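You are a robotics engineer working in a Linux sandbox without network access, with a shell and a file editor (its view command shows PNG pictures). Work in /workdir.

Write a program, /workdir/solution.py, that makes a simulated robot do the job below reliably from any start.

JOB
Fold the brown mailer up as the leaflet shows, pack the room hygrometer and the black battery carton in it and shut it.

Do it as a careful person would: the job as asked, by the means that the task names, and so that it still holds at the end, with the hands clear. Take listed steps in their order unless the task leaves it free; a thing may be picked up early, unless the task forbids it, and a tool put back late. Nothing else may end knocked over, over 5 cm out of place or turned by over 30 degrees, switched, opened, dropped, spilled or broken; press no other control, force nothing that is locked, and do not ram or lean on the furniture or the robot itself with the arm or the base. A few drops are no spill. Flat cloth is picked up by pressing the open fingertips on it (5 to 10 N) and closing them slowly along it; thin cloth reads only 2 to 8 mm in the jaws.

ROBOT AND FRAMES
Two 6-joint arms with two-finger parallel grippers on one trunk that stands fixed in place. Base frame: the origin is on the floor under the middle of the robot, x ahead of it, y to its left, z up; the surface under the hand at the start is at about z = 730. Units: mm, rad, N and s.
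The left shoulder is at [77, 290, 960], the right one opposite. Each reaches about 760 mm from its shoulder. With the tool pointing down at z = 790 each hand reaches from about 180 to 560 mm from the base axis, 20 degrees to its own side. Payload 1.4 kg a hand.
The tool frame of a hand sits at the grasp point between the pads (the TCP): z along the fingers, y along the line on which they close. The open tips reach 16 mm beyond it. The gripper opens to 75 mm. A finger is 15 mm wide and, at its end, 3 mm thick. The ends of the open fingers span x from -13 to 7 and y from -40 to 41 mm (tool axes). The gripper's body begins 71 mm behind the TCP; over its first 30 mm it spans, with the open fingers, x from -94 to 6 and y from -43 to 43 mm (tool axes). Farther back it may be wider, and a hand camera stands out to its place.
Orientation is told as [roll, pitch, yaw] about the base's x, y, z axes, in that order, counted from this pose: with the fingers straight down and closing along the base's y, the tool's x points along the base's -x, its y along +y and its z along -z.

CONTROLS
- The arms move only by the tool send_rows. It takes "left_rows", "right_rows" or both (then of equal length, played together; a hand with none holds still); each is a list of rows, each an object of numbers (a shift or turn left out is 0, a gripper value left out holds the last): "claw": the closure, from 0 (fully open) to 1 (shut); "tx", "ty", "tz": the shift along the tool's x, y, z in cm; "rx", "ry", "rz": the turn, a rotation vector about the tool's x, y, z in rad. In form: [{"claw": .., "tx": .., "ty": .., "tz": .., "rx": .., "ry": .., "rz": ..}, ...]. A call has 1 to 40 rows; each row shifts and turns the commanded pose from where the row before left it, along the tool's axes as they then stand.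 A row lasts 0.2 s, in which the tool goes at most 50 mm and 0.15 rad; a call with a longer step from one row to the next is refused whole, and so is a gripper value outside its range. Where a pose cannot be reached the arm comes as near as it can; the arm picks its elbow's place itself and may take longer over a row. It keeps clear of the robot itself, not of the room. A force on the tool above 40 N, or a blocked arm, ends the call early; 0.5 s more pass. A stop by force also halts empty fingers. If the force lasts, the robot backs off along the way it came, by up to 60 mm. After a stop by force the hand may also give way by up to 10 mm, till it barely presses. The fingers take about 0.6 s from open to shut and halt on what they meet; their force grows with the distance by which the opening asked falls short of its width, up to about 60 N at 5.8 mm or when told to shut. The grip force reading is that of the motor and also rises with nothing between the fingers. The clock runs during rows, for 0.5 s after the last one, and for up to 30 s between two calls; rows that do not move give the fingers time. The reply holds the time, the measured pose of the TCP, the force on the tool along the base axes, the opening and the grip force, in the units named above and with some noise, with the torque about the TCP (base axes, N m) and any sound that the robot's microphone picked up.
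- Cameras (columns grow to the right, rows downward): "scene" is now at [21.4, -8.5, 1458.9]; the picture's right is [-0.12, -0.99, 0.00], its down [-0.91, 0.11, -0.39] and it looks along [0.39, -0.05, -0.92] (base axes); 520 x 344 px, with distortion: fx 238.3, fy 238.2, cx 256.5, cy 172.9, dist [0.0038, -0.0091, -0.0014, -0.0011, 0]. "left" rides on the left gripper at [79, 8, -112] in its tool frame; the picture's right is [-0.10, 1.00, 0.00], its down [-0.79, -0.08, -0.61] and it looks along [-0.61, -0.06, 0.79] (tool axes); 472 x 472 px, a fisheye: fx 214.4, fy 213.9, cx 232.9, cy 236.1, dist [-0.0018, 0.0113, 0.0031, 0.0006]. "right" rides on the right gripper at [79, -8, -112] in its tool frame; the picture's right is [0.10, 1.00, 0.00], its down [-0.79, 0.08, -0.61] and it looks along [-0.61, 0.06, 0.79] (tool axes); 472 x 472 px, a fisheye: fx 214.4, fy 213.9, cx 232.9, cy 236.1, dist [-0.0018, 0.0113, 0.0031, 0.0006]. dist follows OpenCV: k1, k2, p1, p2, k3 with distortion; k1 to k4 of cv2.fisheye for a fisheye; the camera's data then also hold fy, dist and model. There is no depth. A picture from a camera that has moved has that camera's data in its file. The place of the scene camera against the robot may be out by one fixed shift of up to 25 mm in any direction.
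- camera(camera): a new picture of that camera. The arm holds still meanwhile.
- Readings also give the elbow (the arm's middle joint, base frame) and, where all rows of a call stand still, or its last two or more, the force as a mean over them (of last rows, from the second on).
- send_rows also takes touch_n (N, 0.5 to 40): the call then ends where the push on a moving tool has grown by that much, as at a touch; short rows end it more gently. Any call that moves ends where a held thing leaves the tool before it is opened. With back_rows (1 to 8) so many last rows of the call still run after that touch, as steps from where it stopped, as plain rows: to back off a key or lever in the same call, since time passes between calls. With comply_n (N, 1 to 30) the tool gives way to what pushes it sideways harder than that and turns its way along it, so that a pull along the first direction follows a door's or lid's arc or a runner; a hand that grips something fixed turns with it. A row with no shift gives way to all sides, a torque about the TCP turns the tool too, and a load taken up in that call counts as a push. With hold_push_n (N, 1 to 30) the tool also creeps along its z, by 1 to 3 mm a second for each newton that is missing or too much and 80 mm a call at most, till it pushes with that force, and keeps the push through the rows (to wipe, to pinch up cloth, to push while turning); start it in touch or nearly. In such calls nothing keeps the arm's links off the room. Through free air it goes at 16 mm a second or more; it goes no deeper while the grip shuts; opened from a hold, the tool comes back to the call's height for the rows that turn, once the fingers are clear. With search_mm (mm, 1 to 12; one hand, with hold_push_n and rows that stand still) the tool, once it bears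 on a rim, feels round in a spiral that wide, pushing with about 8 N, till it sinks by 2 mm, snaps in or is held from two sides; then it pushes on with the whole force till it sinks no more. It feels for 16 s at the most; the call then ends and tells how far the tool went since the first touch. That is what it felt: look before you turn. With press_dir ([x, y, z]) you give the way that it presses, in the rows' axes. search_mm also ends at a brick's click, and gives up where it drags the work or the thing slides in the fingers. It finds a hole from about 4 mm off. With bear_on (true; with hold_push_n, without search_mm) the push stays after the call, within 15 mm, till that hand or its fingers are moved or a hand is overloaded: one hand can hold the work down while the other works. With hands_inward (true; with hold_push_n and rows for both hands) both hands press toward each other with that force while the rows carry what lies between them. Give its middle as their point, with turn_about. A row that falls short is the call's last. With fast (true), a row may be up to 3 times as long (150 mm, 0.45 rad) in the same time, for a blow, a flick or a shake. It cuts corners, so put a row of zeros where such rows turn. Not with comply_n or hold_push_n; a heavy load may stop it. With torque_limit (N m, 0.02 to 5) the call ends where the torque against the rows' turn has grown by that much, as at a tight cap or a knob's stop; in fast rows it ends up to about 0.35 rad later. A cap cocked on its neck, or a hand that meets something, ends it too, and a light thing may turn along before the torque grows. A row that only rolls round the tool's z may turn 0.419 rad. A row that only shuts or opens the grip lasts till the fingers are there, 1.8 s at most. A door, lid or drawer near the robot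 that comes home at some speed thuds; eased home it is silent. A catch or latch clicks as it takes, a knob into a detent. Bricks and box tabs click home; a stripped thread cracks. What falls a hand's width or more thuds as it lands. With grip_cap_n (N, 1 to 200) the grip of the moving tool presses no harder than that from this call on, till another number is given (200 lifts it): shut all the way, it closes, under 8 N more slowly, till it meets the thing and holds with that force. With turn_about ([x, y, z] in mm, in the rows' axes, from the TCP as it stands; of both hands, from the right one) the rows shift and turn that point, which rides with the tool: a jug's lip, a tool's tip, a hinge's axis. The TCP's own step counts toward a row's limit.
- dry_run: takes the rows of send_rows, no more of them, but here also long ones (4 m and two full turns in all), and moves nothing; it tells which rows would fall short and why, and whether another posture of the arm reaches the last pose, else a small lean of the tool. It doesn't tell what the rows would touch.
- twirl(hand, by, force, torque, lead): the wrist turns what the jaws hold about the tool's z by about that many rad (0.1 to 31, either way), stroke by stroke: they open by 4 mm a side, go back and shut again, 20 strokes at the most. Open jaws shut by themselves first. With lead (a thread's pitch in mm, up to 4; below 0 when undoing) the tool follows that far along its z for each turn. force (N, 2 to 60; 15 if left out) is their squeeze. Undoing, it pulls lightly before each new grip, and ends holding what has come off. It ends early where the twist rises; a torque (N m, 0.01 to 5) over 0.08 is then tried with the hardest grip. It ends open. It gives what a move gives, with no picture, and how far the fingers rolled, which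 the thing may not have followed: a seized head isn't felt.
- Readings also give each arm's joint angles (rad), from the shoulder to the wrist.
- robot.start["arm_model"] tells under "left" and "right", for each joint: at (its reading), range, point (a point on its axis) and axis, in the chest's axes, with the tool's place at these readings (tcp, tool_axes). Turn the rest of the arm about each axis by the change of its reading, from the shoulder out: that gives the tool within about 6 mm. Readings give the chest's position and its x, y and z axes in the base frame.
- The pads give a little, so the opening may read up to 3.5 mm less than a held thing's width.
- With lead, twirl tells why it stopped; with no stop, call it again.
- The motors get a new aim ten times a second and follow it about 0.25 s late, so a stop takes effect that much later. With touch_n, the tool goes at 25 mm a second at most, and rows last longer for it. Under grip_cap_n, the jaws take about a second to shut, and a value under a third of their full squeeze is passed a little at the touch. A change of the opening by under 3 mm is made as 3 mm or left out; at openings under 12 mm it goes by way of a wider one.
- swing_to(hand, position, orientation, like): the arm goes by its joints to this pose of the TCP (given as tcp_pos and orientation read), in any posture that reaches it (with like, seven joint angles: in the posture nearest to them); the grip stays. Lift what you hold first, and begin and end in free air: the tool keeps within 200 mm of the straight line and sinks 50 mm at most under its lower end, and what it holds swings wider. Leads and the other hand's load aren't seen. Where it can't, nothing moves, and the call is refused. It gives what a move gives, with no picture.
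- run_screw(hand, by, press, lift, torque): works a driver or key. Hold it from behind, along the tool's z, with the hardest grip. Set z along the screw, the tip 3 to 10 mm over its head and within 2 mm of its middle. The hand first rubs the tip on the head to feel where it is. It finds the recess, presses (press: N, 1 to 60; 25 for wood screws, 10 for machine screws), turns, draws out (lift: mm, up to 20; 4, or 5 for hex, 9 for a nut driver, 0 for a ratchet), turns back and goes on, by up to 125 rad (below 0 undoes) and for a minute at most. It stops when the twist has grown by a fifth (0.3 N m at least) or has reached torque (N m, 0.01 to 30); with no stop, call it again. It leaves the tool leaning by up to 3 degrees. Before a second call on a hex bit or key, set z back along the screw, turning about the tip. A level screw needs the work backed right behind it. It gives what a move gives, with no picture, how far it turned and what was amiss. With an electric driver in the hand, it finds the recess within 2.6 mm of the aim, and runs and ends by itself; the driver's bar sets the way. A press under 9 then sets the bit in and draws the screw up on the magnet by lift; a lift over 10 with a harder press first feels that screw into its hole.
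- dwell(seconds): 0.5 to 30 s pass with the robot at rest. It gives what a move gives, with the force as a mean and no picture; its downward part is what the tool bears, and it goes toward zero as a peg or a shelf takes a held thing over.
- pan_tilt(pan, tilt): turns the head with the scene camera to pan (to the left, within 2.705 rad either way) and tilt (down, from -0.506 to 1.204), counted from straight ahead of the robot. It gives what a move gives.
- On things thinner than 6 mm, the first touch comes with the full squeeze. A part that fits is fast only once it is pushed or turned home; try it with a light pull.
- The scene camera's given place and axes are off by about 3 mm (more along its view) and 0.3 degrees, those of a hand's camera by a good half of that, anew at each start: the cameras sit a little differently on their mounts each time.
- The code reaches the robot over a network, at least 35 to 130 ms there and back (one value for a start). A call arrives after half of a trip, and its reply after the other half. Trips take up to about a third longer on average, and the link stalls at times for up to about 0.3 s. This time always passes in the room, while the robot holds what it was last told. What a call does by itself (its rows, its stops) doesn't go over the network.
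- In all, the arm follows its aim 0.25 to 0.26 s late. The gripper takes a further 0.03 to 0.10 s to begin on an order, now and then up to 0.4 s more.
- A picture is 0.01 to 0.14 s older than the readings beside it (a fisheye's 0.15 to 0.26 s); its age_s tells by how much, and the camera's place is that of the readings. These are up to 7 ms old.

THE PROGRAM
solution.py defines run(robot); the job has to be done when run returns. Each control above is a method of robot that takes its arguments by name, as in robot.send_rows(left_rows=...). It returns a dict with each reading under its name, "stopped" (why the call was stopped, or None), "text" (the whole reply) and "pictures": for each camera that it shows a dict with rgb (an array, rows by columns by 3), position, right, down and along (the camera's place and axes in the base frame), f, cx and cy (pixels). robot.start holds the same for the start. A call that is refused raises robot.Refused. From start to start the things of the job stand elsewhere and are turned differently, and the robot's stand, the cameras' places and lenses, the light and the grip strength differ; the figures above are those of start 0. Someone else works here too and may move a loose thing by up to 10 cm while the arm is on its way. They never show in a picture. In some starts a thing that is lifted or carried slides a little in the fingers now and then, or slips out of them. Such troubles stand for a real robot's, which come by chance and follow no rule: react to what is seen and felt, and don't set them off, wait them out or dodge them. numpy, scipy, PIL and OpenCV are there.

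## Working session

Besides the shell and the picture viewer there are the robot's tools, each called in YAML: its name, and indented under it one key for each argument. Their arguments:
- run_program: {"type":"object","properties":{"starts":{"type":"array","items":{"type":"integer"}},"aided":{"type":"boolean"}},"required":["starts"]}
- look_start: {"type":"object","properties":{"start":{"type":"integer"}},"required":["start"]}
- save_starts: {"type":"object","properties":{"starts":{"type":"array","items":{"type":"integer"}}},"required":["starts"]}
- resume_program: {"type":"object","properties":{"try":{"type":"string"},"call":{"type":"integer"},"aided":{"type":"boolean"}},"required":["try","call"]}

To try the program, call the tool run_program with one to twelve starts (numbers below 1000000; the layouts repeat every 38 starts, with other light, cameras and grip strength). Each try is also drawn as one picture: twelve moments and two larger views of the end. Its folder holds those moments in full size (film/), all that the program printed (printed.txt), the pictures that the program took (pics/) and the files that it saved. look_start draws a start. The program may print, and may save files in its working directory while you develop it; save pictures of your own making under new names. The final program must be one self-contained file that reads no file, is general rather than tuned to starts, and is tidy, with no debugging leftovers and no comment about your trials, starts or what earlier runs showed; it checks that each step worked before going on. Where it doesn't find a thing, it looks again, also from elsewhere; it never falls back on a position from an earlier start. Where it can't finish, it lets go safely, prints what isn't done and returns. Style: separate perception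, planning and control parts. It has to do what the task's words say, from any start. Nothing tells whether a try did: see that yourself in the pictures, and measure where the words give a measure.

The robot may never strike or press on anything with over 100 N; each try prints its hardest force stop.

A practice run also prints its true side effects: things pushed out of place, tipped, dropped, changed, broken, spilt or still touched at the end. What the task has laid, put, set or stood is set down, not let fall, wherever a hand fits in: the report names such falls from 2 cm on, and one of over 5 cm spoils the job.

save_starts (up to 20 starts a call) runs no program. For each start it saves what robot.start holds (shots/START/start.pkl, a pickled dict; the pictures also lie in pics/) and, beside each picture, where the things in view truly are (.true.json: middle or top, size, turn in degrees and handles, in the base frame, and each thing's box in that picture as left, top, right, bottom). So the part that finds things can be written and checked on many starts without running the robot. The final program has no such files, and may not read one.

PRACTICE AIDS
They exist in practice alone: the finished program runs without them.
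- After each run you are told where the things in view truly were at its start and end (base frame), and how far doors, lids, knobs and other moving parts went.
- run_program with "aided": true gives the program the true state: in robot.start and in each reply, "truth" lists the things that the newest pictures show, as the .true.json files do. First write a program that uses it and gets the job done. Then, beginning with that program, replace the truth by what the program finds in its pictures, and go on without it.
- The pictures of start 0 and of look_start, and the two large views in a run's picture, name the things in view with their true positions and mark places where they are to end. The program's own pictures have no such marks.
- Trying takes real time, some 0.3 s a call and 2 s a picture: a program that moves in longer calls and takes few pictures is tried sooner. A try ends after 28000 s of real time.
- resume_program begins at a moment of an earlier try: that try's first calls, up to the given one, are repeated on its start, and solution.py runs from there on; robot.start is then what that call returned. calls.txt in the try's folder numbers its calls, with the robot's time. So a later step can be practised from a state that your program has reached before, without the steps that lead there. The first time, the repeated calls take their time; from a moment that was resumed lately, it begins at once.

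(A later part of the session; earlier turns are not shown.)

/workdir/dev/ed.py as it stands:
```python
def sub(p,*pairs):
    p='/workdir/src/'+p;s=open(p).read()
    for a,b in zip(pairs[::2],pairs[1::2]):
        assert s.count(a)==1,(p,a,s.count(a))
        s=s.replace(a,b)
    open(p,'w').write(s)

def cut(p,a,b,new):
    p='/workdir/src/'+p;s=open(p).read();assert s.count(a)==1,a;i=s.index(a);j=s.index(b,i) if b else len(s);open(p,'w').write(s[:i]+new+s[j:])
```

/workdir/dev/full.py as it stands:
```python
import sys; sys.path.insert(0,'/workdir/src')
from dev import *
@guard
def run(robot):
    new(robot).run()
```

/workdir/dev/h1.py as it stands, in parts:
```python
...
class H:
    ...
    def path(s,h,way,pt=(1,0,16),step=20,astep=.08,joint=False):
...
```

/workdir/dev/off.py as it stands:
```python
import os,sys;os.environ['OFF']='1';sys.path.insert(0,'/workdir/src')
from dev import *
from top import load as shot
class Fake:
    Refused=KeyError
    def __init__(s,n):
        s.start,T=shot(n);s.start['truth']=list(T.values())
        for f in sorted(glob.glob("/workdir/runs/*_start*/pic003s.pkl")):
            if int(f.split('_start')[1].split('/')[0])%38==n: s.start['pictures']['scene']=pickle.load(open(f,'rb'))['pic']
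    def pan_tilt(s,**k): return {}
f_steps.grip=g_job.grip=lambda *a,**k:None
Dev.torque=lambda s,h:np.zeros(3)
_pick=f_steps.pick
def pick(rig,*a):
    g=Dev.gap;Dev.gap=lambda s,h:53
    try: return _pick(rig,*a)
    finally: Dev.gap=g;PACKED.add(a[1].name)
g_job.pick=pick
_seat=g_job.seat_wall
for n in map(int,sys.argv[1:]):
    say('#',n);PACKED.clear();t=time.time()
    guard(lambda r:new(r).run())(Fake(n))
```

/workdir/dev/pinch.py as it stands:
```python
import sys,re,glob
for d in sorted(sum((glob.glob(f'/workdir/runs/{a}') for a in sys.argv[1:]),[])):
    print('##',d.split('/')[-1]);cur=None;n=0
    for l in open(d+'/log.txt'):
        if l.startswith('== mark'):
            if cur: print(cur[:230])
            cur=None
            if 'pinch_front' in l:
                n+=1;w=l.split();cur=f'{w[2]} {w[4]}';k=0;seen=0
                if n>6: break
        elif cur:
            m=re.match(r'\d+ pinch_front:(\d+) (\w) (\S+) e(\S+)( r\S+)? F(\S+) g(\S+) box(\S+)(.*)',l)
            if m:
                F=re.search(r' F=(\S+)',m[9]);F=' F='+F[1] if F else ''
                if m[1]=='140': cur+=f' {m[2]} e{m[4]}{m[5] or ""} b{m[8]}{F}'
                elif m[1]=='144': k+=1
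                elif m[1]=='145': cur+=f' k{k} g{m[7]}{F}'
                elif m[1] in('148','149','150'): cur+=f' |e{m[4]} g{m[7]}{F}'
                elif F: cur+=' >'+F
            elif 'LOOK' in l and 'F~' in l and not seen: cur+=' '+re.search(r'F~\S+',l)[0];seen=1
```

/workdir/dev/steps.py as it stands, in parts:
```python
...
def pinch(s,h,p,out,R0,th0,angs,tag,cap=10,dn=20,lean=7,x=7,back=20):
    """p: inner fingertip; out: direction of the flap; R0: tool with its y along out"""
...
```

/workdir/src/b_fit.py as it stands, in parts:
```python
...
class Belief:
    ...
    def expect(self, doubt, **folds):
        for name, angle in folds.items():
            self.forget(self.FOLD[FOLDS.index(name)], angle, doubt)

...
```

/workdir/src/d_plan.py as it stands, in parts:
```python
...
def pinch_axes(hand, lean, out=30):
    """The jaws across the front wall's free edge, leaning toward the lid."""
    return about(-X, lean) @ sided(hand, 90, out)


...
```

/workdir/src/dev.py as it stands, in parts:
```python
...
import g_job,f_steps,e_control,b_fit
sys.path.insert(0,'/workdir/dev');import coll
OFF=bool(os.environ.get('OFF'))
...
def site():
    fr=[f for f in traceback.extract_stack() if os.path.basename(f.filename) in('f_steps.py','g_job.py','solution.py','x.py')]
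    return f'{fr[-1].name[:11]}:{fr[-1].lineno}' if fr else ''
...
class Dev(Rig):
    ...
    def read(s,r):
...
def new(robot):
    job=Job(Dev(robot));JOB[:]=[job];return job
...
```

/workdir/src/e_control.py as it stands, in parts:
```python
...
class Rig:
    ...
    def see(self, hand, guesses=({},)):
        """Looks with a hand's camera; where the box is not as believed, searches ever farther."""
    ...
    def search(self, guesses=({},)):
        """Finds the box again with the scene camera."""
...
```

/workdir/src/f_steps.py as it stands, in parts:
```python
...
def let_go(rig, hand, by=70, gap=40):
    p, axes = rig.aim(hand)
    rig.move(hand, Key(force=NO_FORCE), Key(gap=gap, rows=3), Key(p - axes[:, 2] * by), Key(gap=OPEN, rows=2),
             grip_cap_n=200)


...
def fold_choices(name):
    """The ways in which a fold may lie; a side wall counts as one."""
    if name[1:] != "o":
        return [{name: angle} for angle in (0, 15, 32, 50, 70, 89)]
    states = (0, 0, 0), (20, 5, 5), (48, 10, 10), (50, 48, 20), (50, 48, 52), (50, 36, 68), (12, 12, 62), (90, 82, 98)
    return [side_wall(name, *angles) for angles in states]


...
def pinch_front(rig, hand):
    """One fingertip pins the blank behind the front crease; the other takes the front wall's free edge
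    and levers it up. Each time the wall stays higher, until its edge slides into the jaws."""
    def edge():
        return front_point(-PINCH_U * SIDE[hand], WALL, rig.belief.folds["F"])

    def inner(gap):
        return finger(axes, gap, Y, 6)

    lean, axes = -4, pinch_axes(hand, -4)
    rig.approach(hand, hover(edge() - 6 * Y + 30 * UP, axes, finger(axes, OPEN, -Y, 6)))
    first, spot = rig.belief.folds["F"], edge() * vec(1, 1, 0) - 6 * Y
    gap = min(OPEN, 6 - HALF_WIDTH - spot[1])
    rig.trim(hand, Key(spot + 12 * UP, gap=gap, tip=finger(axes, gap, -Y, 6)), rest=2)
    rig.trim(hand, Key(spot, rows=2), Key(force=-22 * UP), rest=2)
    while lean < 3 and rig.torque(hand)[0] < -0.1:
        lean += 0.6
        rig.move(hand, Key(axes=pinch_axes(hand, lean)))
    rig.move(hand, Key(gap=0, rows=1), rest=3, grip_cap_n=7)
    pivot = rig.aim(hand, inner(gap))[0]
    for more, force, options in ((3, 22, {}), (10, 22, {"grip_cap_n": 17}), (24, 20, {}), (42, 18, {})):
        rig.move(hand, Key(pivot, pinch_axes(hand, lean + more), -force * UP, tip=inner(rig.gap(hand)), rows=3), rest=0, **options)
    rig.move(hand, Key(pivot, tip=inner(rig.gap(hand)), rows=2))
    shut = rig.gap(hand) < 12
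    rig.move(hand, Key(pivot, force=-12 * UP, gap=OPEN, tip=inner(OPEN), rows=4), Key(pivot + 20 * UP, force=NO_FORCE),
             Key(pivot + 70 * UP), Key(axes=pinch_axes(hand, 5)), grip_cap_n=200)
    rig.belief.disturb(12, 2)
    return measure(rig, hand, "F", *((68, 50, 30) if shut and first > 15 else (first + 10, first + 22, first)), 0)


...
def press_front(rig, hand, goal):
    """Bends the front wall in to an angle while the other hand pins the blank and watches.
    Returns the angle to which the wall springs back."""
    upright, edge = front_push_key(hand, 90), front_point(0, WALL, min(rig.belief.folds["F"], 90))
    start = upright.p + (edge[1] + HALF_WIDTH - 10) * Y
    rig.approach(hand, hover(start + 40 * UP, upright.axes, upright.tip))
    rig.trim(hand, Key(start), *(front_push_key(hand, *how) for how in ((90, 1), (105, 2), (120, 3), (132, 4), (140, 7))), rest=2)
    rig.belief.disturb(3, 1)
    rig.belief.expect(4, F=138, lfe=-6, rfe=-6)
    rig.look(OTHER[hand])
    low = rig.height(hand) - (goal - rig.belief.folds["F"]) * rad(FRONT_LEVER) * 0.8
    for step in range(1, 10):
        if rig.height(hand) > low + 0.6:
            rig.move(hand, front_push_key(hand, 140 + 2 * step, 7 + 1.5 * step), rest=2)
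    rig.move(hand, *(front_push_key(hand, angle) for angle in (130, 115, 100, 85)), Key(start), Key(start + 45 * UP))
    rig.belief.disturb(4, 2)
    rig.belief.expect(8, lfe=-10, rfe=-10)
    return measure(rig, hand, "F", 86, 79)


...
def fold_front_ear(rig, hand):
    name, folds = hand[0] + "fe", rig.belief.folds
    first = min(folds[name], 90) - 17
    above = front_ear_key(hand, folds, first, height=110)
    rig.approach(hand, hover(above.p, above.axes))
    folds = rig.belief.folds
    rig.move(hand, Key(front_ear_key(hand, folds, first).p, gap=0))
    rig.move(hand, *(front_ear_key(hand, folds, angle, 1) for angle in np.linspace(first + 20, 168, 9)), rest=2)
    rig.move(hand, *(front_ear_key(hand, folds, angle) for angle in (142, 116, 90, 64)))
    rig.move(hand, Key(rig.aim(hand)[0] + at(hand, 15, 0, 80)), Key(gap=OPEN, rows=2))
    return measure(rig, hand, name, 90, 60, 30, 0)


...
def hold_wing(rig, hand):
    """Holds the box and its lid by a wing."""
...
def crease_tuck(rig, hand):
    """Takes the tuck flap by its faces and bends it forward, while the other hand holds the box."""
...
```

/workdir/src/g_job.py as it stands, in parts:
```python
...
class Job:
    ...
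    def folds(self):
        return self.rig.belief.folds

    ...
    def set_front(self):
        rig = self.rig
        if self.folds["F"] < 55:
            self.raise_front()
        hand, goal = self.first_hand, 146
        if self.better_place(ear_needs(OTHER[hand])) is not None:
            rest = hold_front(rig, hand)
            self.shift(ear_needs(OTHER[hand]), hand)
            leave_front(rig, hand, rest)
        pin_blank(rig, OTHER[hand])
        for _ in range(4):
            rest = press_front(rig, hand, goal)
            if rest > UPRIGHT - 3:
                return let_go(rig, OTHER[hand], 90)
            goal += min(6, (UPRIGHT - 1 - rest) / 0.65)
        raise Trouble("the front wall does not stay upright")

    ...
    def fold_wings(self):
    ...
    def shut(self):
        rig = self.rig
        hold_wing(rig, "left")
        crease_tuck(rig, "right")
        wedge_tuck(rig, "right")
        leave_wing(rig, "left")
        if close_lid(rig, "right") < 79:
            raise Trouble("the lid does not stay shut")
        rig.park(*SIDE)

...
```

```bash
cd /workdir; cat > /tmp/e1.py <<'EOF'
import sys; sys.path.insert(0,'/workdir/dev')
from ed import sub,cut
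sub('f_steps.py','''    rig.belief.expect(8, lfe=-10, rfe=-10)
    return measure(rig, hand, "F", 86, 79)''','''    rig.belief.expect(7, F=86, lfe=-10, rfe=-10)
    rig.see(hand, [{}, dict(F=79, lfe=-3, rfe=-3), dict(F=90, lfe=-28, rfe=-28)])
    return rig.belief.folds["F"]''',
'''    return measure(rig, hand, name, 90, 60, 30, 0)''','''    return measure(rig, hand, name, 90, 60, 30, 0, -18, -36)''',
'''    first = min(folds[name], 90) - 17
''','''    first = np.interp(folds[name], (-40, -10, 90), (-66, -27, 73))
''',
'''for angle in (0, 15, 32, 50, 70, 89)]''','''for angle in (-30, -12)[:2 * (name[1:] == "fe")] + (0, 15, 32, 50, 70, 89)]''')
sub('g_job.py','hand, goal = self.first_hand, 146','hand, goal = self.first_hand, 148',
'''            if rest > UPRIGHT - 3:
                return let_go(rig, OTHER[hand], 90)
            goal += min(6, (UPRIGHT - 1 - rest) / 0.65)''','''            if rest > 84.7:
                return let_go(rig, OTHER[hand], 90)
            goal += min(4, (85.5 - rest) / 0.65)''')
s=open('/workdir/dev/off.py').read()
EOF
python3 /tmp/e1.py; sed -i 's/return \[{name: angle} for angle in (-30, -12)\[:2 \* (name\[1:\] == "fe")\] + (0, 15, 32, 50, 70, 89)\]/return [{name: angle} for angle in (0, 15, 32, 50, 70, 89, -12, -30) if angle >= 0 or name[1:] == "fe"]/' src/f_steps.py; grep -n '"fe"\]' src/f_steps.py; cat >> dev/off.py <<'EOF'
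EOF
python3 - <<'EOF'
p='/workdir/dev/off.py';s=open(p).read()
if '_measure' not in s:
    s=s.replace("_seat=g_job","""_measure=f_steps.measure
def measure(rig,hand,name,*a): return _measure(rig,hand,name,*((68,) if name=='F' and a[0]>40 and a[0]<60 else a))
f_steps.measure=measure
_seat=g_job""")
    open(p,'w').write(s)
EOF
PC=8 CL=4 python3 dev/off.py 21 31 2>&1 | cut -c1-160 | head -40
cat > solution.py <<'EOF'
import sys; sys.path.insert(0,'/workdir/src')
from dev import *
@guard
def run(robot):
    Job.STAGES=Job.STAGES[:4]
    new(robot).run()
EOF
```

```text
55:        return [{name: angle} for angle in (0, 15, 32, 50, 70, 89, -12, -30) if angle >= 0 or name[1:] == "fe"]
# 21
   raise_front:58 place 300,0,-120 cost 0+30 here 281,-18,-118 0+113 edge 118
pinch_front:162 clear 56,518,2 84,-61,75
pinch_front:162 clear 56,518,2 84,-61,75
pinch_front:162 clear 56,518,2 84,-61,75
   better_plac:20 place 320,-20,-90 cost 35+11 here 310,-80,-60 2+504 edge 118
   better_plac:20 place 320,-20,-90 cost 35+11 here 310,-80,-60 2+504 edge 118
   better_plac:20 place 320,-20,-90 cost 35+11 here 320,-20,-90 35+11 edge 118
   better_plac:20 place 320,-20,-90 cost 35+11 here 320,-20,-90 35+11 edge 118
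   better_plac:20 place 320,-20,-90 cost 35+11 here 320,-20,-90 35+11 edge 118
   better_plac:20 place 320,-20,-90 cost 35+11 here 320,-20,-90 35+11 edge 118
carry:132 PANEL -1 body L 125,81,47 -85,80,47
carry:132 PANEL -1 body L 85,22,14
!! Trouble in packing the battery carton: the black battery carton was missed ['pack_carton:146', 'pack:139', 'pick:16', 'pick:507']
let_go:25 clear 159,700,1 -500,-110,300
rise:41 clear 220,692,1 -500,-110,319
EXC AttributeError("'Fake' object has no attribute 'swing_to'") ['<lambda>:25', 'run:201', 'attempt:193', 'withdraw:46', '<lambda>:44', 'home:221']
# 31
pinch_front:162 clear 56,518,2 -84,-61,75
pinch_front:162 clear 56,518,2 -84,-61,75
pinch_front:162 clear 56,518,2 -84,-61,75
carry:132 PANEL -1 body L -125,71,47 85,70,47
carry:132 PANEL -1 body L -105,22,14
wedge_tuck:621 PANEL 7 body T 0,31,175
wedge_tuck:623 PANEL 7 body T 0,31,175
leave_wing:585 clear 33,47,1 -247,-3,135
!! The mailer is folded, packed and shut. 
END 256 rbe=0 ro=0 B=-0 rw=0 rt=0 lfe=-0 ri=0 L=0 lo=0 F=0 lt=0 li=0
```

```bash
cd /workdir; python3 - <<'EOF'
import sys; sys.path.insert(0,'/workdir/dev')
from ed import sub,cut
sub('f_steps.py','''Key(pivot + 70 * UP), Key(axes=pinch_axes(hand, 5)), grip''','''Key(pivot + 70 * UP, pinch_axes(hand, 5)), grip''')
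s=open('/workdir/dev/pinch.py').read()
s=s[:s.index("            if m:")]+'''            if m:
                F=re.search(r' F=(\\S+)',m[9]);F=' F'+F[1] if F else '';seen+=1
                if 'LEAN' in TAG.get(m[1],''): k+=1
                elif TAG.get(m[1])=='LAND': cur+=f' {m[2]} e{m[4]}{m[5] or ""} b{m[8]}{F}'
                elif TAG.get(m[1])=='SHUT': cur+=f' k{k} g{m[7]}{F}'
                elif TAG.get(m[1])=='LEVER': cur+=f' |g{m[7]}{F}'
                elif F: cur+=' >'+F
            elif 'LOOK' in l and 'F~' in l and seen>4: cur+=' '+re.search(r'F~\\S+',l)[0];seen=-99
'''
s=s.replace("for d in sorted","TAG={str(i+1):t for i,l in enumerate(open('/workdir/src/f_steps.py')) for p,t in (('Key(force=-22 * UP)','LAND'),('Key(axes=pinch_axes(hand, lean))','LEAN'),('rows=1), rest=3, grip_cap_n=7','SHUT'),('lean + more','LEVER')) if p in l}\nfor d in sorted")
open('/workdir/dev/pinch.py','w').write(s)
EOF
sed -i 's/Job.STAGES\[:4\]/Job.STAGES[:3]/' solution.py
```

```text
(no output)
```

run_program:
  starts: [21,31,0,29]
  aided: true

```text
start 21: the program ran to its end; ended at 344 s after 173 calls; force stops 0; side effects: none; picture: runs/115_start21/film.png
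truly, at the start (base frame, mm): brown mailer middle [281.0, -18.0, 731.0], turned -118.0 degrees; room hygrometer middle [272.0, 274.0, 740.0], turned -126.0 degrees; brown mailer inside top [285.0, -20.0, 733.0], turned -118.0 degrees; black battery carton middle [278.0, -413.0, 738.0], turned 78.0 degrees; brown mailer left outer wall middle [347.0, 105.0, 731.0], turned to 0.0 degrees (shut 90.0, open 0.0); brown mailer left wall top middle [364.0, 136.0, 731.0], turned to 0.0 degrees (shut 90.0, open 0.0); brown mailer left front ear middle [259.0, 146.0, 731.0], turned to -0.0 degrees (shut 90.0, open 0.0); brown mailer left back ear middle [430.0, 55.0, 731.0], turned to 0.0 degrees (shut 90.0, open 0.0); brown mailer left inner wall middle [380.0, 166.0, 731.0], turned to 0.0 degrees (shut 90.0, open 0.0); brown mailer front wall middle [195.0, 28.0, 731.0], turned to 0.0 degrees (shut 90.0, open 0.0); brown mailer back wall middle [368.0, -65.0, 731.0], turned to -0.0 degrees (shut 90.0, open 0.0); brown mailer right back ear middle [303.0, -183.0, 731.0], turned to 0.0 degrees (shut 90.0, open 0.0); brown mailer right outer wall middle [215.0, -142.0, 731.0], turned to 0.0 degrees (shut 90.0, open 0.0); brown mailer right wall top middle [198.0, -172.0, 731.0], turned to 0.0 degrees (shut 90.0, open 0.0); brown mailer right inner wall middle [182.0, -203.0, 731.0], turned to 0.0 degrees (shut 90.0, open 0.0); brown mailer right lid wing middle [397.0, -217.0, 731.0], turned to 0.0 degrees (shut 90.0, open 0.0)
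truly, at the end (base frame, mm): brown mailer middle [324.0, -20.0, 732.0], turned -88.0 degrees; room hygrometer middle [272.0, 274.0, 740.0], turned -126.0 degrees; brown mailer inside top [328.0, -19.0, 733.0], turned -88.0 degrees; black battery carton middle [278.0, -413.0, 738.0], turned 78.0 degrees; brown mailer left back ear middle [416.0, 119.0, 732.0], turned to 0.0 degrees (shut 90.0, open 0.0); brown mailer right front ear middle [257.0, -157.0, 761.0], turned to -7.8 degrees (shut 90.0, open 0.0); brown mailer front wall middle [256.0, -22.0, 763.0], turned to 85.9 degrees (shut 90.0, open 0.0); brown mailer left outer wall middle [319.0, 120.0, 732.0], turned to 0.0 degrees (shut 90.0, open 0.0); brown mailer left lid wing middle [515.0, 109.0, 732.0], turned to 0.1 degrees (shut 90.0, open 0.0); brown mailer right outer wall middle [330.0, -160.0, 732.0], turned to -0.0 degrees (shut 90.0, open 0.0); brown mailer left wall top middle [317.0, 155.0, 732.0], turned to 0.0 degrees (shut 90.0, open 0.0); brown mailer back wall middle [422.0, -16.0, 732.0], turned to -0.0 degrees (shut 90.0, open 0.0); brown mailer left inner wall middle [316.0, 189.0, 732.0], turned to 0.0 degrees (shut 90.0, open 0.0); brown mailer right wall top middle [331.0, -194.0, 732.0], turned to 0.0 degrees (shut 90.0, open 0.0); brown mailer left front ear middle [246.0, 112.0, 761.0], turned to -7.8 degrees (shut 90.0, open 0.0); brown mailer right inner wall middle [333.0, -229.0, 732.0], turned to 0.2 degrees (shut 90.0, open 0.0)
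truly, parts that move: brown mailer left outer wall turns from 90 (shut) to 0 (open) degrees: 0 at the start, 0 to 0.2 on the way, 0 at the end; brown mailer left wall top turns from 90 (shut) to 0 (open) degrees: 0 at the start, 0 to 0 on the way, 0 at the end; brown mailer left front ear turns from 90 (shut) to 0 (open) degrees: -0 at the start, -14.7 to -0 on the way, -7.8 at the end; brown mailer left back ear turns from 90 (shut) to 0 (open) degrees: 0 at the start, 0 to 0 on the way, 0 at the end; brown mailer left inner wall turns from 90 (shut) to 0 (open) degrees: 0 at the start, 0 to 0 on the way, 0 at the end; brown mailer front wall turns from 90 (shut) to 0 (open) degrees: 0 at the start, 0 to 147 on the way, 85.9 at the end; brown mailer back wall turns from 90 (shut) to 0 (open) degrees: -0 at the start, -0 to -0 on the way, -0 at the end; brown mailer right back ear turns from 90 (shut) to 0 (open) degrees: 0 at the start, 0 to 0.3 on the way, 0.3 at the end

start 31: the program ran to its end; ended at 302 s after 158 calls; force stops 0; side effects: none; picture: runs/115_start31/film.png
truly, at the start (base frame, mm): brown mailer middle [296.0, 30.0, 731.0], turned -127.0 degrees; room hygrometer middle [257.0, 360.0, 740.0], turned 21.0 degrees; brown mailer inside top [299.0, 27.0, 733.0], turned -127.0 degrees; black battery carton middle [348.0, -300.0, 738.0], turned -68.0 degrees; brown mailer right back ear middle [291.0, -136.0, 731.0], turned to 0.0 degrees (shut 90.0, open 0.0); brown mailer right outer wall middle [211.0, -82.0, 731.0], turned to 0.0 degrees (shut 90.0, open 0.0); brown mailer back wall middle [374.0, -30.0, 731.0], turned to -0.0 degrees (shut 90.0, open 0.0); brown mailer right lid wing middle [379.0, -185.0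, 731.0], turned to 0.0 degrees (shut 90.0, open 0.0); brown mailer right wall top middle [190.0, -110.0, 731.0], turned to 0.0 degrees (shut 90.0, open 0.0); brown mailer left front ear middle [300.0, 196.0, 731.0], turned to -0.0 degrees (shut 90.0, open 0.0); brown mailer right inner wall middle [169.0, -137.0, 731.0], turned to 0.0 degrees (shut 90.0, open 0.0); brown mailer lid middle [451.0, -88.0, 731.0], turned to 0.0 degrees (shut 90.0, open 0.0); brown mailer left outer wall middle [380.0, 141.0, 731.0], turned to 0.0 degrees (shut 90.0, open 0.0); brown mailer front wall middle [218.0, 89.0, 731.0], turned to 0.0 degrees (shut 90.0, open 0.0); brown mailer left wall top middle [401.0, 169.0, 731.0], turned to 0.0 degrees (shut 90.0, open 0.0); brown mailer left inner wall middle [422.0, 196.0, 731.0], turned to 0.0 degrees (shut 90.0, open 0.0)
truly, at the end (base frame, mm): brown mailer middle [339.0, 58.0, 732.0], turned -91.0 degrees; room hygrometer middle [257.0, 360.0, 740.0], turned 21.0 degrees; brown mailer inside top [343.0, 58.0, 733.0], turned -91.0 degrees; black battery carton middle [348.0, -300.0, 738.0], turned -68.0 degrees; brown mailer left front ear middle [268.0, 194.0, 761.0], turned to -9.6 degrees (shut 90.0, open 0.0); brown mailer right back ear middle [432.0, -79.0, 732.0], turned to 0.0 degrees (shut 90.0, open 0.0); brown mailer front wall middle [270.0, 60.0, 763.0], turned to 86.7 degrees (shut 90.0, open 0.0); brown mailer right outer wall middle [336.0, -82.0, 732.0], turned to 0.0 degrees (shut 90.0, open 0.0); brown mailer left outer wall middle [342.0, 198.0, 732.0], turned to -0.0 degrees (shut 90.0, open 0.0); brown mailer right lid wing middle [532.0, -67.0, 732.0], turned to 0.5 degrees (shut 90.0, open 0.0); brown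 mailer right wall top middle [335.0, -117.0, 732.0], turned to -0.0 degrees (shut 90.0, open 0.0); brown mailer right inner wall middle [334.0, -151.0, 732.0], turned to -0.0 degrees (shut 90.0, open 0.0); brown mailer back wall middle [437.0, 56.0, 732.0], turned to -0.0 degrees (shut 90.0, open 0.0); brown mailer left wall top middle [342.0, 233.0, 732.0], turned to 0.1 degrees (shut 90.0, open 0.0); brown mailer right front ear middle [263.0, -75.0, 761.0], turned to -9.6 degrees (shut 90.0, open 0.0); brown mailer left inner wall middle [343.0, 267.0, 732.0], turned to 0.0 degrees (shut 90.0, open 0.0)
truly, parts that move: brown mailer right back ear turns from 90 (shut) to 0 (open) degrees: 0 at the start, 0 to 0 on the way, 0 at the end; brown mailer right outer wall turns from 90 (shut) to 0 (open) degrees: 0 at the start, 0 to 0.1 on the way, 0 at the end; brown mailer back wall turns from 90 (shut) to 0 (open) degrees: -0 at the start, -0.1 to -0 on the way, -0 at the end; brown mailer right lid wing turns from 90 (shut) to 0 (open) degrees: 0 at the start, 0 to 0.5 on the way, 0.5 at the end; brown mailer right wall top turns from 90 (shut) to 0 (open) degrees: 0 at the start, -0.1 to 0 on the way, -0 at the end; brown mailer left front ear turns from 90 (shut) to 0 (open) degrees: -0 at the start, -26.8 to 0.4 on the way, -9.6 at the end; brown mailer right inner wall turns from 90 (shut) to 0 (open) degrees: 0 at the start, -0.1 to 0 on the way, -0 at the end; brown mailer lid turns from 90 (shut) to 0 (open) degrees: 0 at the start, -0.1 to 0 on the way, 0 at the end

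start 0: the program ran to its end; ended at 204 s after 109 calls; force stops 0; side effects: none; picture: runs/115_start0/film.png
truly, at the start (base frame, mm): brown mailer middle [339.0, -16.0, 731.0], turned -112.0 degrees; room hygrometer middle [310.0, 317.0, 740.0], turned 104.0 degrees; brown mailer inside top [343.0, -17.0, 733.0], turned -112.0 degrees; black battery carton middle [350.0, -377.0, 738.0], turned -1.0 degrees; brown mailer right back ear middle [379.0, -177.0, 731.0], turned to 0.0 degrees (shut 90.0, open 0.0); brown mailer right wall top middle [274.0, -178.0, 731.0], turned to 0.0 degrees (shut 90.0, open 0.0); brown mailer right outer wall middle [287.0, -146.0, 731.0], turned to 0.0 degrees (shut 90.0, open 0.0); brown mailer right inner wall middle [261.0, -210.0, 731.0], turned to 0.0 degrees (shut 90.0, open 0.0); brown mailer right lid wing middle [476.0, -201.0, 731.0], turned to 0.0 degrees (shut 90.0, open 0.0); brown mailer right front ear middle [199.0, -105.0, 731.0], turned to -0.0 degrees (shut 90.0, open 0.0); brown mailer back wall middle [430.0, -52.0, 731.0], turned to -0.0 degrees (shut 90.0, open 0.0); brown mailer left front ear middle [300.0, 146.0, 731.0], turned to -0.0 degrees (shut 90.0, open 0.0); brown mailer left outer wall middle [391.0, 114.0, 731.0], turned to 0.0 degrees (shut 90.0, open 0.0); brown mailer left wall top middle [404.0, 147.0, 731.0], turned to 0.0 degrees (shut 90.0, open 0.0); brown mailer lid middle [520.0, -88.0, 731.0], turned to 0.0 degrees (shut 90.0, open 0.0); brown mailer left inner wall middle [417.0, 179.0, 731.0], turned to 0.0 degrees (shut 90.0, open 0.0)
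truly, at the end (base frame, mm): brown mailer middle [351.0, 0.0, 732.0], turned -92.0 degrees; room hygrometer middle [310.0, 317.0, 740.0], turned 104.0 degrees; brown mailer inside top [355.0, 0.0, 733.0], turned -92.0 degrees; black battery carton middle [350.0, -377.0, 738.0], turned -1.0 degrees; brown mailer left front ear middle [282.0, 137.0, 761.0], turned to -8.5 degrees (shut 90.0, open 0.0); brown mailer right back ear middle [443.0, -137.0, 732.0], turned to 0.0 degrees (shut 90.0, open 0.0); brown mailer front wall middle [282.0, 2.0, 763.0], turned to 86.1 degrees (shut 90.0, open 0.0); brown mailer right outer wall middle [347.0, -140.0, 732.0], turned to 0.0 degrees (shut 90.0, open 0.0); brown mailer right lid wing middle [543.0, -126.0, 732.0], turned to 0.1 degrees (shut 90.0, open 0.0); brown mailer left outer wall middle [355.0, 140.0, 732.0], turned to -0.0 degrees (shut 90.0, open 0.0); brown mailer right wall top middle [346.0, -175.0, 732.0], turned to 0.0 degrees (shut 90.0, open 0.0); brown mailer back wall middle [449.0, -3.0, 732.0], turned to -0.0 degrees (shut 90.0, open 0.0); brown mailer left wall top middle [356.0, 175.0, 732.0], turned to 0.0 degrees (shut 90.0, open 0.0); brown mailer right inner wall middle [345.0, -209.0, 732.0], turned to 0.0 degrees (shut 90.0, open 0.0); brown mailer right front ear middle [274.0, -132.0, 761.0], turned to -8.5 degrees (shut 90.0, open 0.0); brown mailer left inner wall middle [357.0, 209.0, 732.0], turned to -0.0 degrees (shut 90.0, open 0.0)
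truly, parts that move: brown mailer right back ear turns from 90 (shut) to 0 (open) degrees: 0 at the start, 0 to 0 on the way, 0 at the end; brown mailer right wall top turns from 90 (shut) to 0 (open) degrees: 0 at the start, 0 to 0 on the way, 0 at the end; brown mailer right outer wall turns from 90 (shut) to 0 (open) degrees: 0 at the start, 0 to 0 on the way, 0 at the end; brown mailer right inner wall turns from 90 (shut) to 0 (open) degrees: 0 at the start, 0 to 0 on the way, 0 at the end; brown mailer right lid wing turns from 90 (shut) to 0 (open) degrees: 0 at the start, 0 to 0.1 on the way, 0.1 at the end; brown mailer right front ear turns from 90 (shut) to 0 (open) degrees: -0 at the start, -24.9 to -0 on the way, -8.5 at the end; brown mailer back wall turns from 90 (shut) to 0 (open) degrees: -0 at the start, -0.1 to -0 on the way, -0 at the end; brown mailer left front ear turns from 90 (shut) to 0 (open) degrees: -0 at the start, -24.9 to -0 on the way, -8.5 at the end

start 29: the program ran to its end; ended at 281 s after 143 calls; force stops 0; side effects: none; picture: runs/115_start29/film.png
truly, at the start (base frame, mm): brown mailer middle [273.0, 132.0, 731.0], turned -64.0 degrees; room hygrometer middle [280.0, 402.0, 740.0], turned -145.0 degrees; brown mailer inside top [276.0, 134.0, 733.0], turned -64.0 degrees; black battery carton middle [270.0, -261.0, 738.0], turned -8.0 degrees; brown mailer right front ear middle [246.0, -32.0, 731.0], turned to -0.0 degrees (shut 90.0, open 0.0); brown mailer right outer wall middle [335.0, 7.0, 731.0], turned to 0.0 degrees (shut 90.0, open 0.0); brown mailer right wall top middle [351.0, -24.0, 731.0], turned to 0.0 degrees (shut 90.0, open 0.0); brown mailer right inner wall middle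 [366.0, -55.0, 731.0], turned to 0.0 degrees (shut 90.0, open 0.0); brown mailer front wall middle [185.0, 88.0, 731.0], turned to 0.0 degrees (shut 90.0, open 0.0); brown mailer left back ear middle [299.0, 296.0, 731.0], turned to 0.0 degrees (shut 90.0, open 0.0); brown mailer right back ear middle [419.0, 55.0, 731.0], turned to 0.0 degrees (shut 90.0, open 0.0); brown mailer left wall top middle [195.0, 289.0, 731.0], turned to 0.0 degrees (shut 90.0, open 0.0); brown mailer left outer wall middle [210.0, 257.0, 731.0], turned to 0.0 degrees (shut 90.0, open 0.0); brown mailer left lid wing middle [394.0, 327.0, 731.0], turned to 0.0 degrees (shut 90.0, open 0.0); brown mailer left inner wall middle [179.0, 319.0, 731.0], turned to 0.0 degrees (shut 90.0, open 0.0); brown mailer back wall middle [360.0, 176.0, 731.0], turned to -0.0 degrees (shut 90.0, open 0.0)
truly, at the end (base frame, mm): brown mailer middle [334.0, 18.0, 732.0], turned -86.0 degrees; room hygrometer middle [280.0, 402.0, 740.0], turned -145.0 degrees; brown mailer inside top [338.0, 18.0, 733.0], turned -86.0 degrees; black battery carton middle [270.0, -261.0, 738.0], turned -8.0 degrees; brown mailer left front ear middle [253.0, 148.0, 761.0], turned to -7.9 degrees (shut 90.0, open 0.0); brown mailer right back ear middle [439.0, -111.0, 732.0], turned to 0.0 degrees (shut 90.0, open 0.0); brown mailer front wall middle [266.0, 14.0, 763.0], turned to 85.9 degrees (shut 90.0, open 0.0); brown mailer right outer wall middle [343.0, -122.0, 732.0], turned to 0.0 degrees (shut 90.0, open 0.0); brown mailer right lid wing middle [537.0, -90.0, 732.0], turned to 0.1 degrees (shut 90.0, open 0.0); brown mailer left outer wall middle [326.0, 158.0, 732.0], turned to 0.0 degrees (shut 90.0, open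 0.0); brown mailer right wall top middle [345.0, -157.0, 732.0], turned to 0.0 degrees (shut 90.0, open 0.0); brown mailer back wall middle [432.0, 24.0, 732.0], turned to -0.0 degrees (shut 90.0, open 0.0); brown mailer right inner wall middle [347.0, -191.0, 732.0], turned to 0.0 degrees (shut 90.0, open 0.0); brown mailer left wall top middle [323.0, 192.0, 732.0], turned to -0.1 degrees (shut 90.0, open 0.0); brown mailer right front ear middle [270.0, -121.0, 761.0], turned to -7.9 degrees (shut 90.0, open 0.0); brown mailer left inner wall middle [321.0, 227.0, 732.0], turned to 0.1 degrees (shut 90.0, open 0.0)
truly, parts that move: brown mailer right front ear turns from 90 (shut) to 0 (open) degrees: -0 at the start, -7.9 to -0 on the way, -7.9 at the end; brown mailer right outer wall turns from 90 (shut) to 0 (open) degrees: 0 at the start, 0 to 0.1 on the way, 0 at the end; brown mailer right wall top turns from 90 (shut) to 0 (open) degrees: 0 at the start, 0 to 0 on the way, 0 at the end; brown mailer right inner wall turns from 90 (shut) to 0 (open) degrees: 0 at the start, 0 to 0 on the way, 0 at the end; brown mailer front wall turns from 90 (shut) to 0 (open) degrees: 0 at the start, 0 to 147.1 on the way, 85.9 at the end; brown mailer left back ear turns from 90 (shut) to 0 (open) degrees: 0 at the start, 0 to 0.3 on the way, 0.3 at the end; brown mailer right back ear turns from 90 (shut) to 0 (open) degrees: 0 at the start, -0.2 to 1.2 on the way, 0 at the end; brown mailer left wall top turns from 90 (shut) to 0 (open) degrees: 0 at the start, -0.1 to 0 on the way, -0.1 at the end
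```

```bash
cd /workdir; grep '!!\|EXC\|END' runs/115_*/log.txt | cut -c1-200; python3 dev/pinch.py '115_*'
```

```text
runs/115_start0/log.txt:!! The mailer is folded, packed and shut. 
runs/115_start0/log.txt:END 109 rbe=0 rt=0 ro=0 ri=0 rw=0 rfe=-8 B=-0 lfe=-8 lo=-0 lt=0 L=0 li=-0 F=86 lbe=0 lw=0 T=0
runs/115_start21/log.txt:!! The mailer is folded, packed and shut. 
runs/115_start21/log.txt:END 173 lo=0 lt=0 lfe=-8 lbe=0 li=0 F=86 B=-0 rbe=0 ro=-0 rt=0 ri=0 rw=0 lw=0 L=0 rfe=-8 T=0
runs/115_start29/log.txt:!! The mailer is folded, packed and shut. 
runs/115_start29/log.txt:END 143 rfe=-8 ro=0 rt=0 ri=0 F=86 lbe=0 rbe=0 lt=-0 lo=0 lw=0 li=0 B=-0 rw=0 lfe=-8 L=0
runs/115_start31/log.txt:!! The mailer is folded, packed and shut. 
runs/115_start31/log.txt:END 158 rbe=0 ro=0 B=-0 rw=0 rt=-0 lfe=-10 ri=-0 L=0 lo=-0 F=87 lt=0 li=0 lbe=0 rfe=-10 lw=0 T=0
## 115_start0
4 333,-28,-112 l e-2,-4,-1 b-2,-2,1,y-0 k5 g73/5 |g66/17 F2 |g64/14 F11 |g51 F4 |g0/35 F~6(5)/0.3
32 336,1,-105 l e-4,-5,-1 b-2,0,2,y-0 k4 g69/5 |g66/7 F8 |g65/15 F17 |g58/16 F25 |g58/16 F43 > F19 F~19(19)/0.4
49 336,0,-106 l e-4,-1,-1 b-2,2,2,y-0 k5 g70/6 |g64/15 F22 |g63/11 F31 |g57/13 F45 |g55/14 F64 > F32 F~32(32)/0.4
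67 337,0,-106 l e-4,-2,-1 b-1,0,2,y-0 k5 g58/6 F34 |g43/3 F54 |g27 F78 |g8 F108 |g3/17 F129 > F69 F~68(69)/0.8
## 115_start21
55 318,-44,-64 r e2,-4,-2 b3,2,2,y0 k4 g64/5 |g61/18 F4 |g60/13 F12 |g32 F0 |g10 F~-0(0)/0.5
72 320,-44,-64 r e2,-3,-1 b1,0,2,y0 k3 g72/4 |g65/14 F2 |g64/12 F11 |g54 F4 |g31 F~4(4)/0.3
88 322,-43,-64 r e1,-4,-2 b1,-1,2,y0 k4 g68/6 |g68/4 F8 |g64/11 F16 |g59/7 F30 |g58/14 F49 > F22 F~22(22)/0.5
105 321,-44,-64 r e1,-3,-2 b1,0,2,y0 k4 g70/4 |g63/9 F26 |g55/14 F36 |g54/14 F51 |g50/12 F71 > F73 > F37 F~35(37)/0.6
132 308,-84,-61 r e1,-2,-2 b2,1,2,y-0 k4 g55/5 |g41/3 F56 |g26/2 F78 |g3/12 F110 |g4/17 F127 > F69 F~69(69)/0.7
## 115_start29
34 322,38,-118 l e-1,-6,-1 b-2,5,2,y0 k4 g72/5 |g67/11 F2 |g67/14 F10 |g43 F0 |g0/18 F~0(0)/0.5
51 322,40,-118 l e-1,-4,-1 b-1,2,2,y-0 k4 g70/8 |g70/7 F3 |g69/14 F12 |g39 F8 |g17 F~8(7)/0.4
68 323,39,-118 l e-2,-3,-1 b0,2,2,y0 k5 g61/6 |g61/5 F12 |g60/15 F20 |g58/12 F34 |g58/16 F52 > F25 F~24(25)/0.5
86 323,40,-118 l e-1,-4,-1 b0,4,2,y-1 k4 g68/4 |g62/12 F29 |g57/10 F38 |g54/13 F52 |g50/13 F73 > F75 > F38 F~38(38)/0.6
103 325,39,-118 l e-2,-6,0 b-1,3,2,y-0 k3 g55/4 |g40/2 F55 |g24/2 F78 |g5/5 F108 |g3/20 F128 > F68 F~68(68)/0.7
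## 115_start31
56 324,65,-119 l e-1,-4,-2 b-4,-1,2,y-0 k3 g69/4 |g66/9 F3 |g62/12 F11 |g44 F3 |g0/3 F~5(4)/0.4
82 318,66,-117 l e-1,-3,-1 b-3,-1,2,y0 k6 g69/5 |g66/14 F8 |g62/11 F17 |g59/14 F28 |g58/14 F47 > F22 F~22(22)/0.4
101 321,67,-117 l e-1,-5,-1 b-1,-1,2,y-0 k2 g66/5 |g60/8 F27 |g55/8 F35 |g54/14 F50 |g48/11 F72 > F74 > F37 F~37(37)/0.5
116 322,67,-117 l e-1,-3,-1 b-1,-1,2,y-0 k4 g56/6 |g42 F54 |g24/3 F79 |g2/49 F111 |g3/22 F128 > F68 F~68(68)/0.7
```

```bash
cd /workdir; python3 - <<'EOF'
import sys; sys.path.insert(0,'/workdir/dev')
from ed import sub,cut
sub('g_job.py','''        hold_wing(rig, "left")
        crease_tuck(rig, "right")
''','''        if min(self.folds["lw"], self.folds["rw"]) < 75:
            self.fold_wings()
        hold_wing(rig, "left")
        if self.folds["T"] < 30:
            crease_tuck(rig, "right")
''')
EOF
PC=8 CL=4 python3 dev/off.py 33 2>&1 | cut -c1-160 | tail -2; cp dev/full.py solution.py
```

```text
!! The mailer is folded, packed and shut. 
END 256 lt=0 lo=0 li=0 rfe=-0 lbe=0 ro=0 F=0 rt=0 lfe=-0 ri=0 rbe=0 lw=0
```

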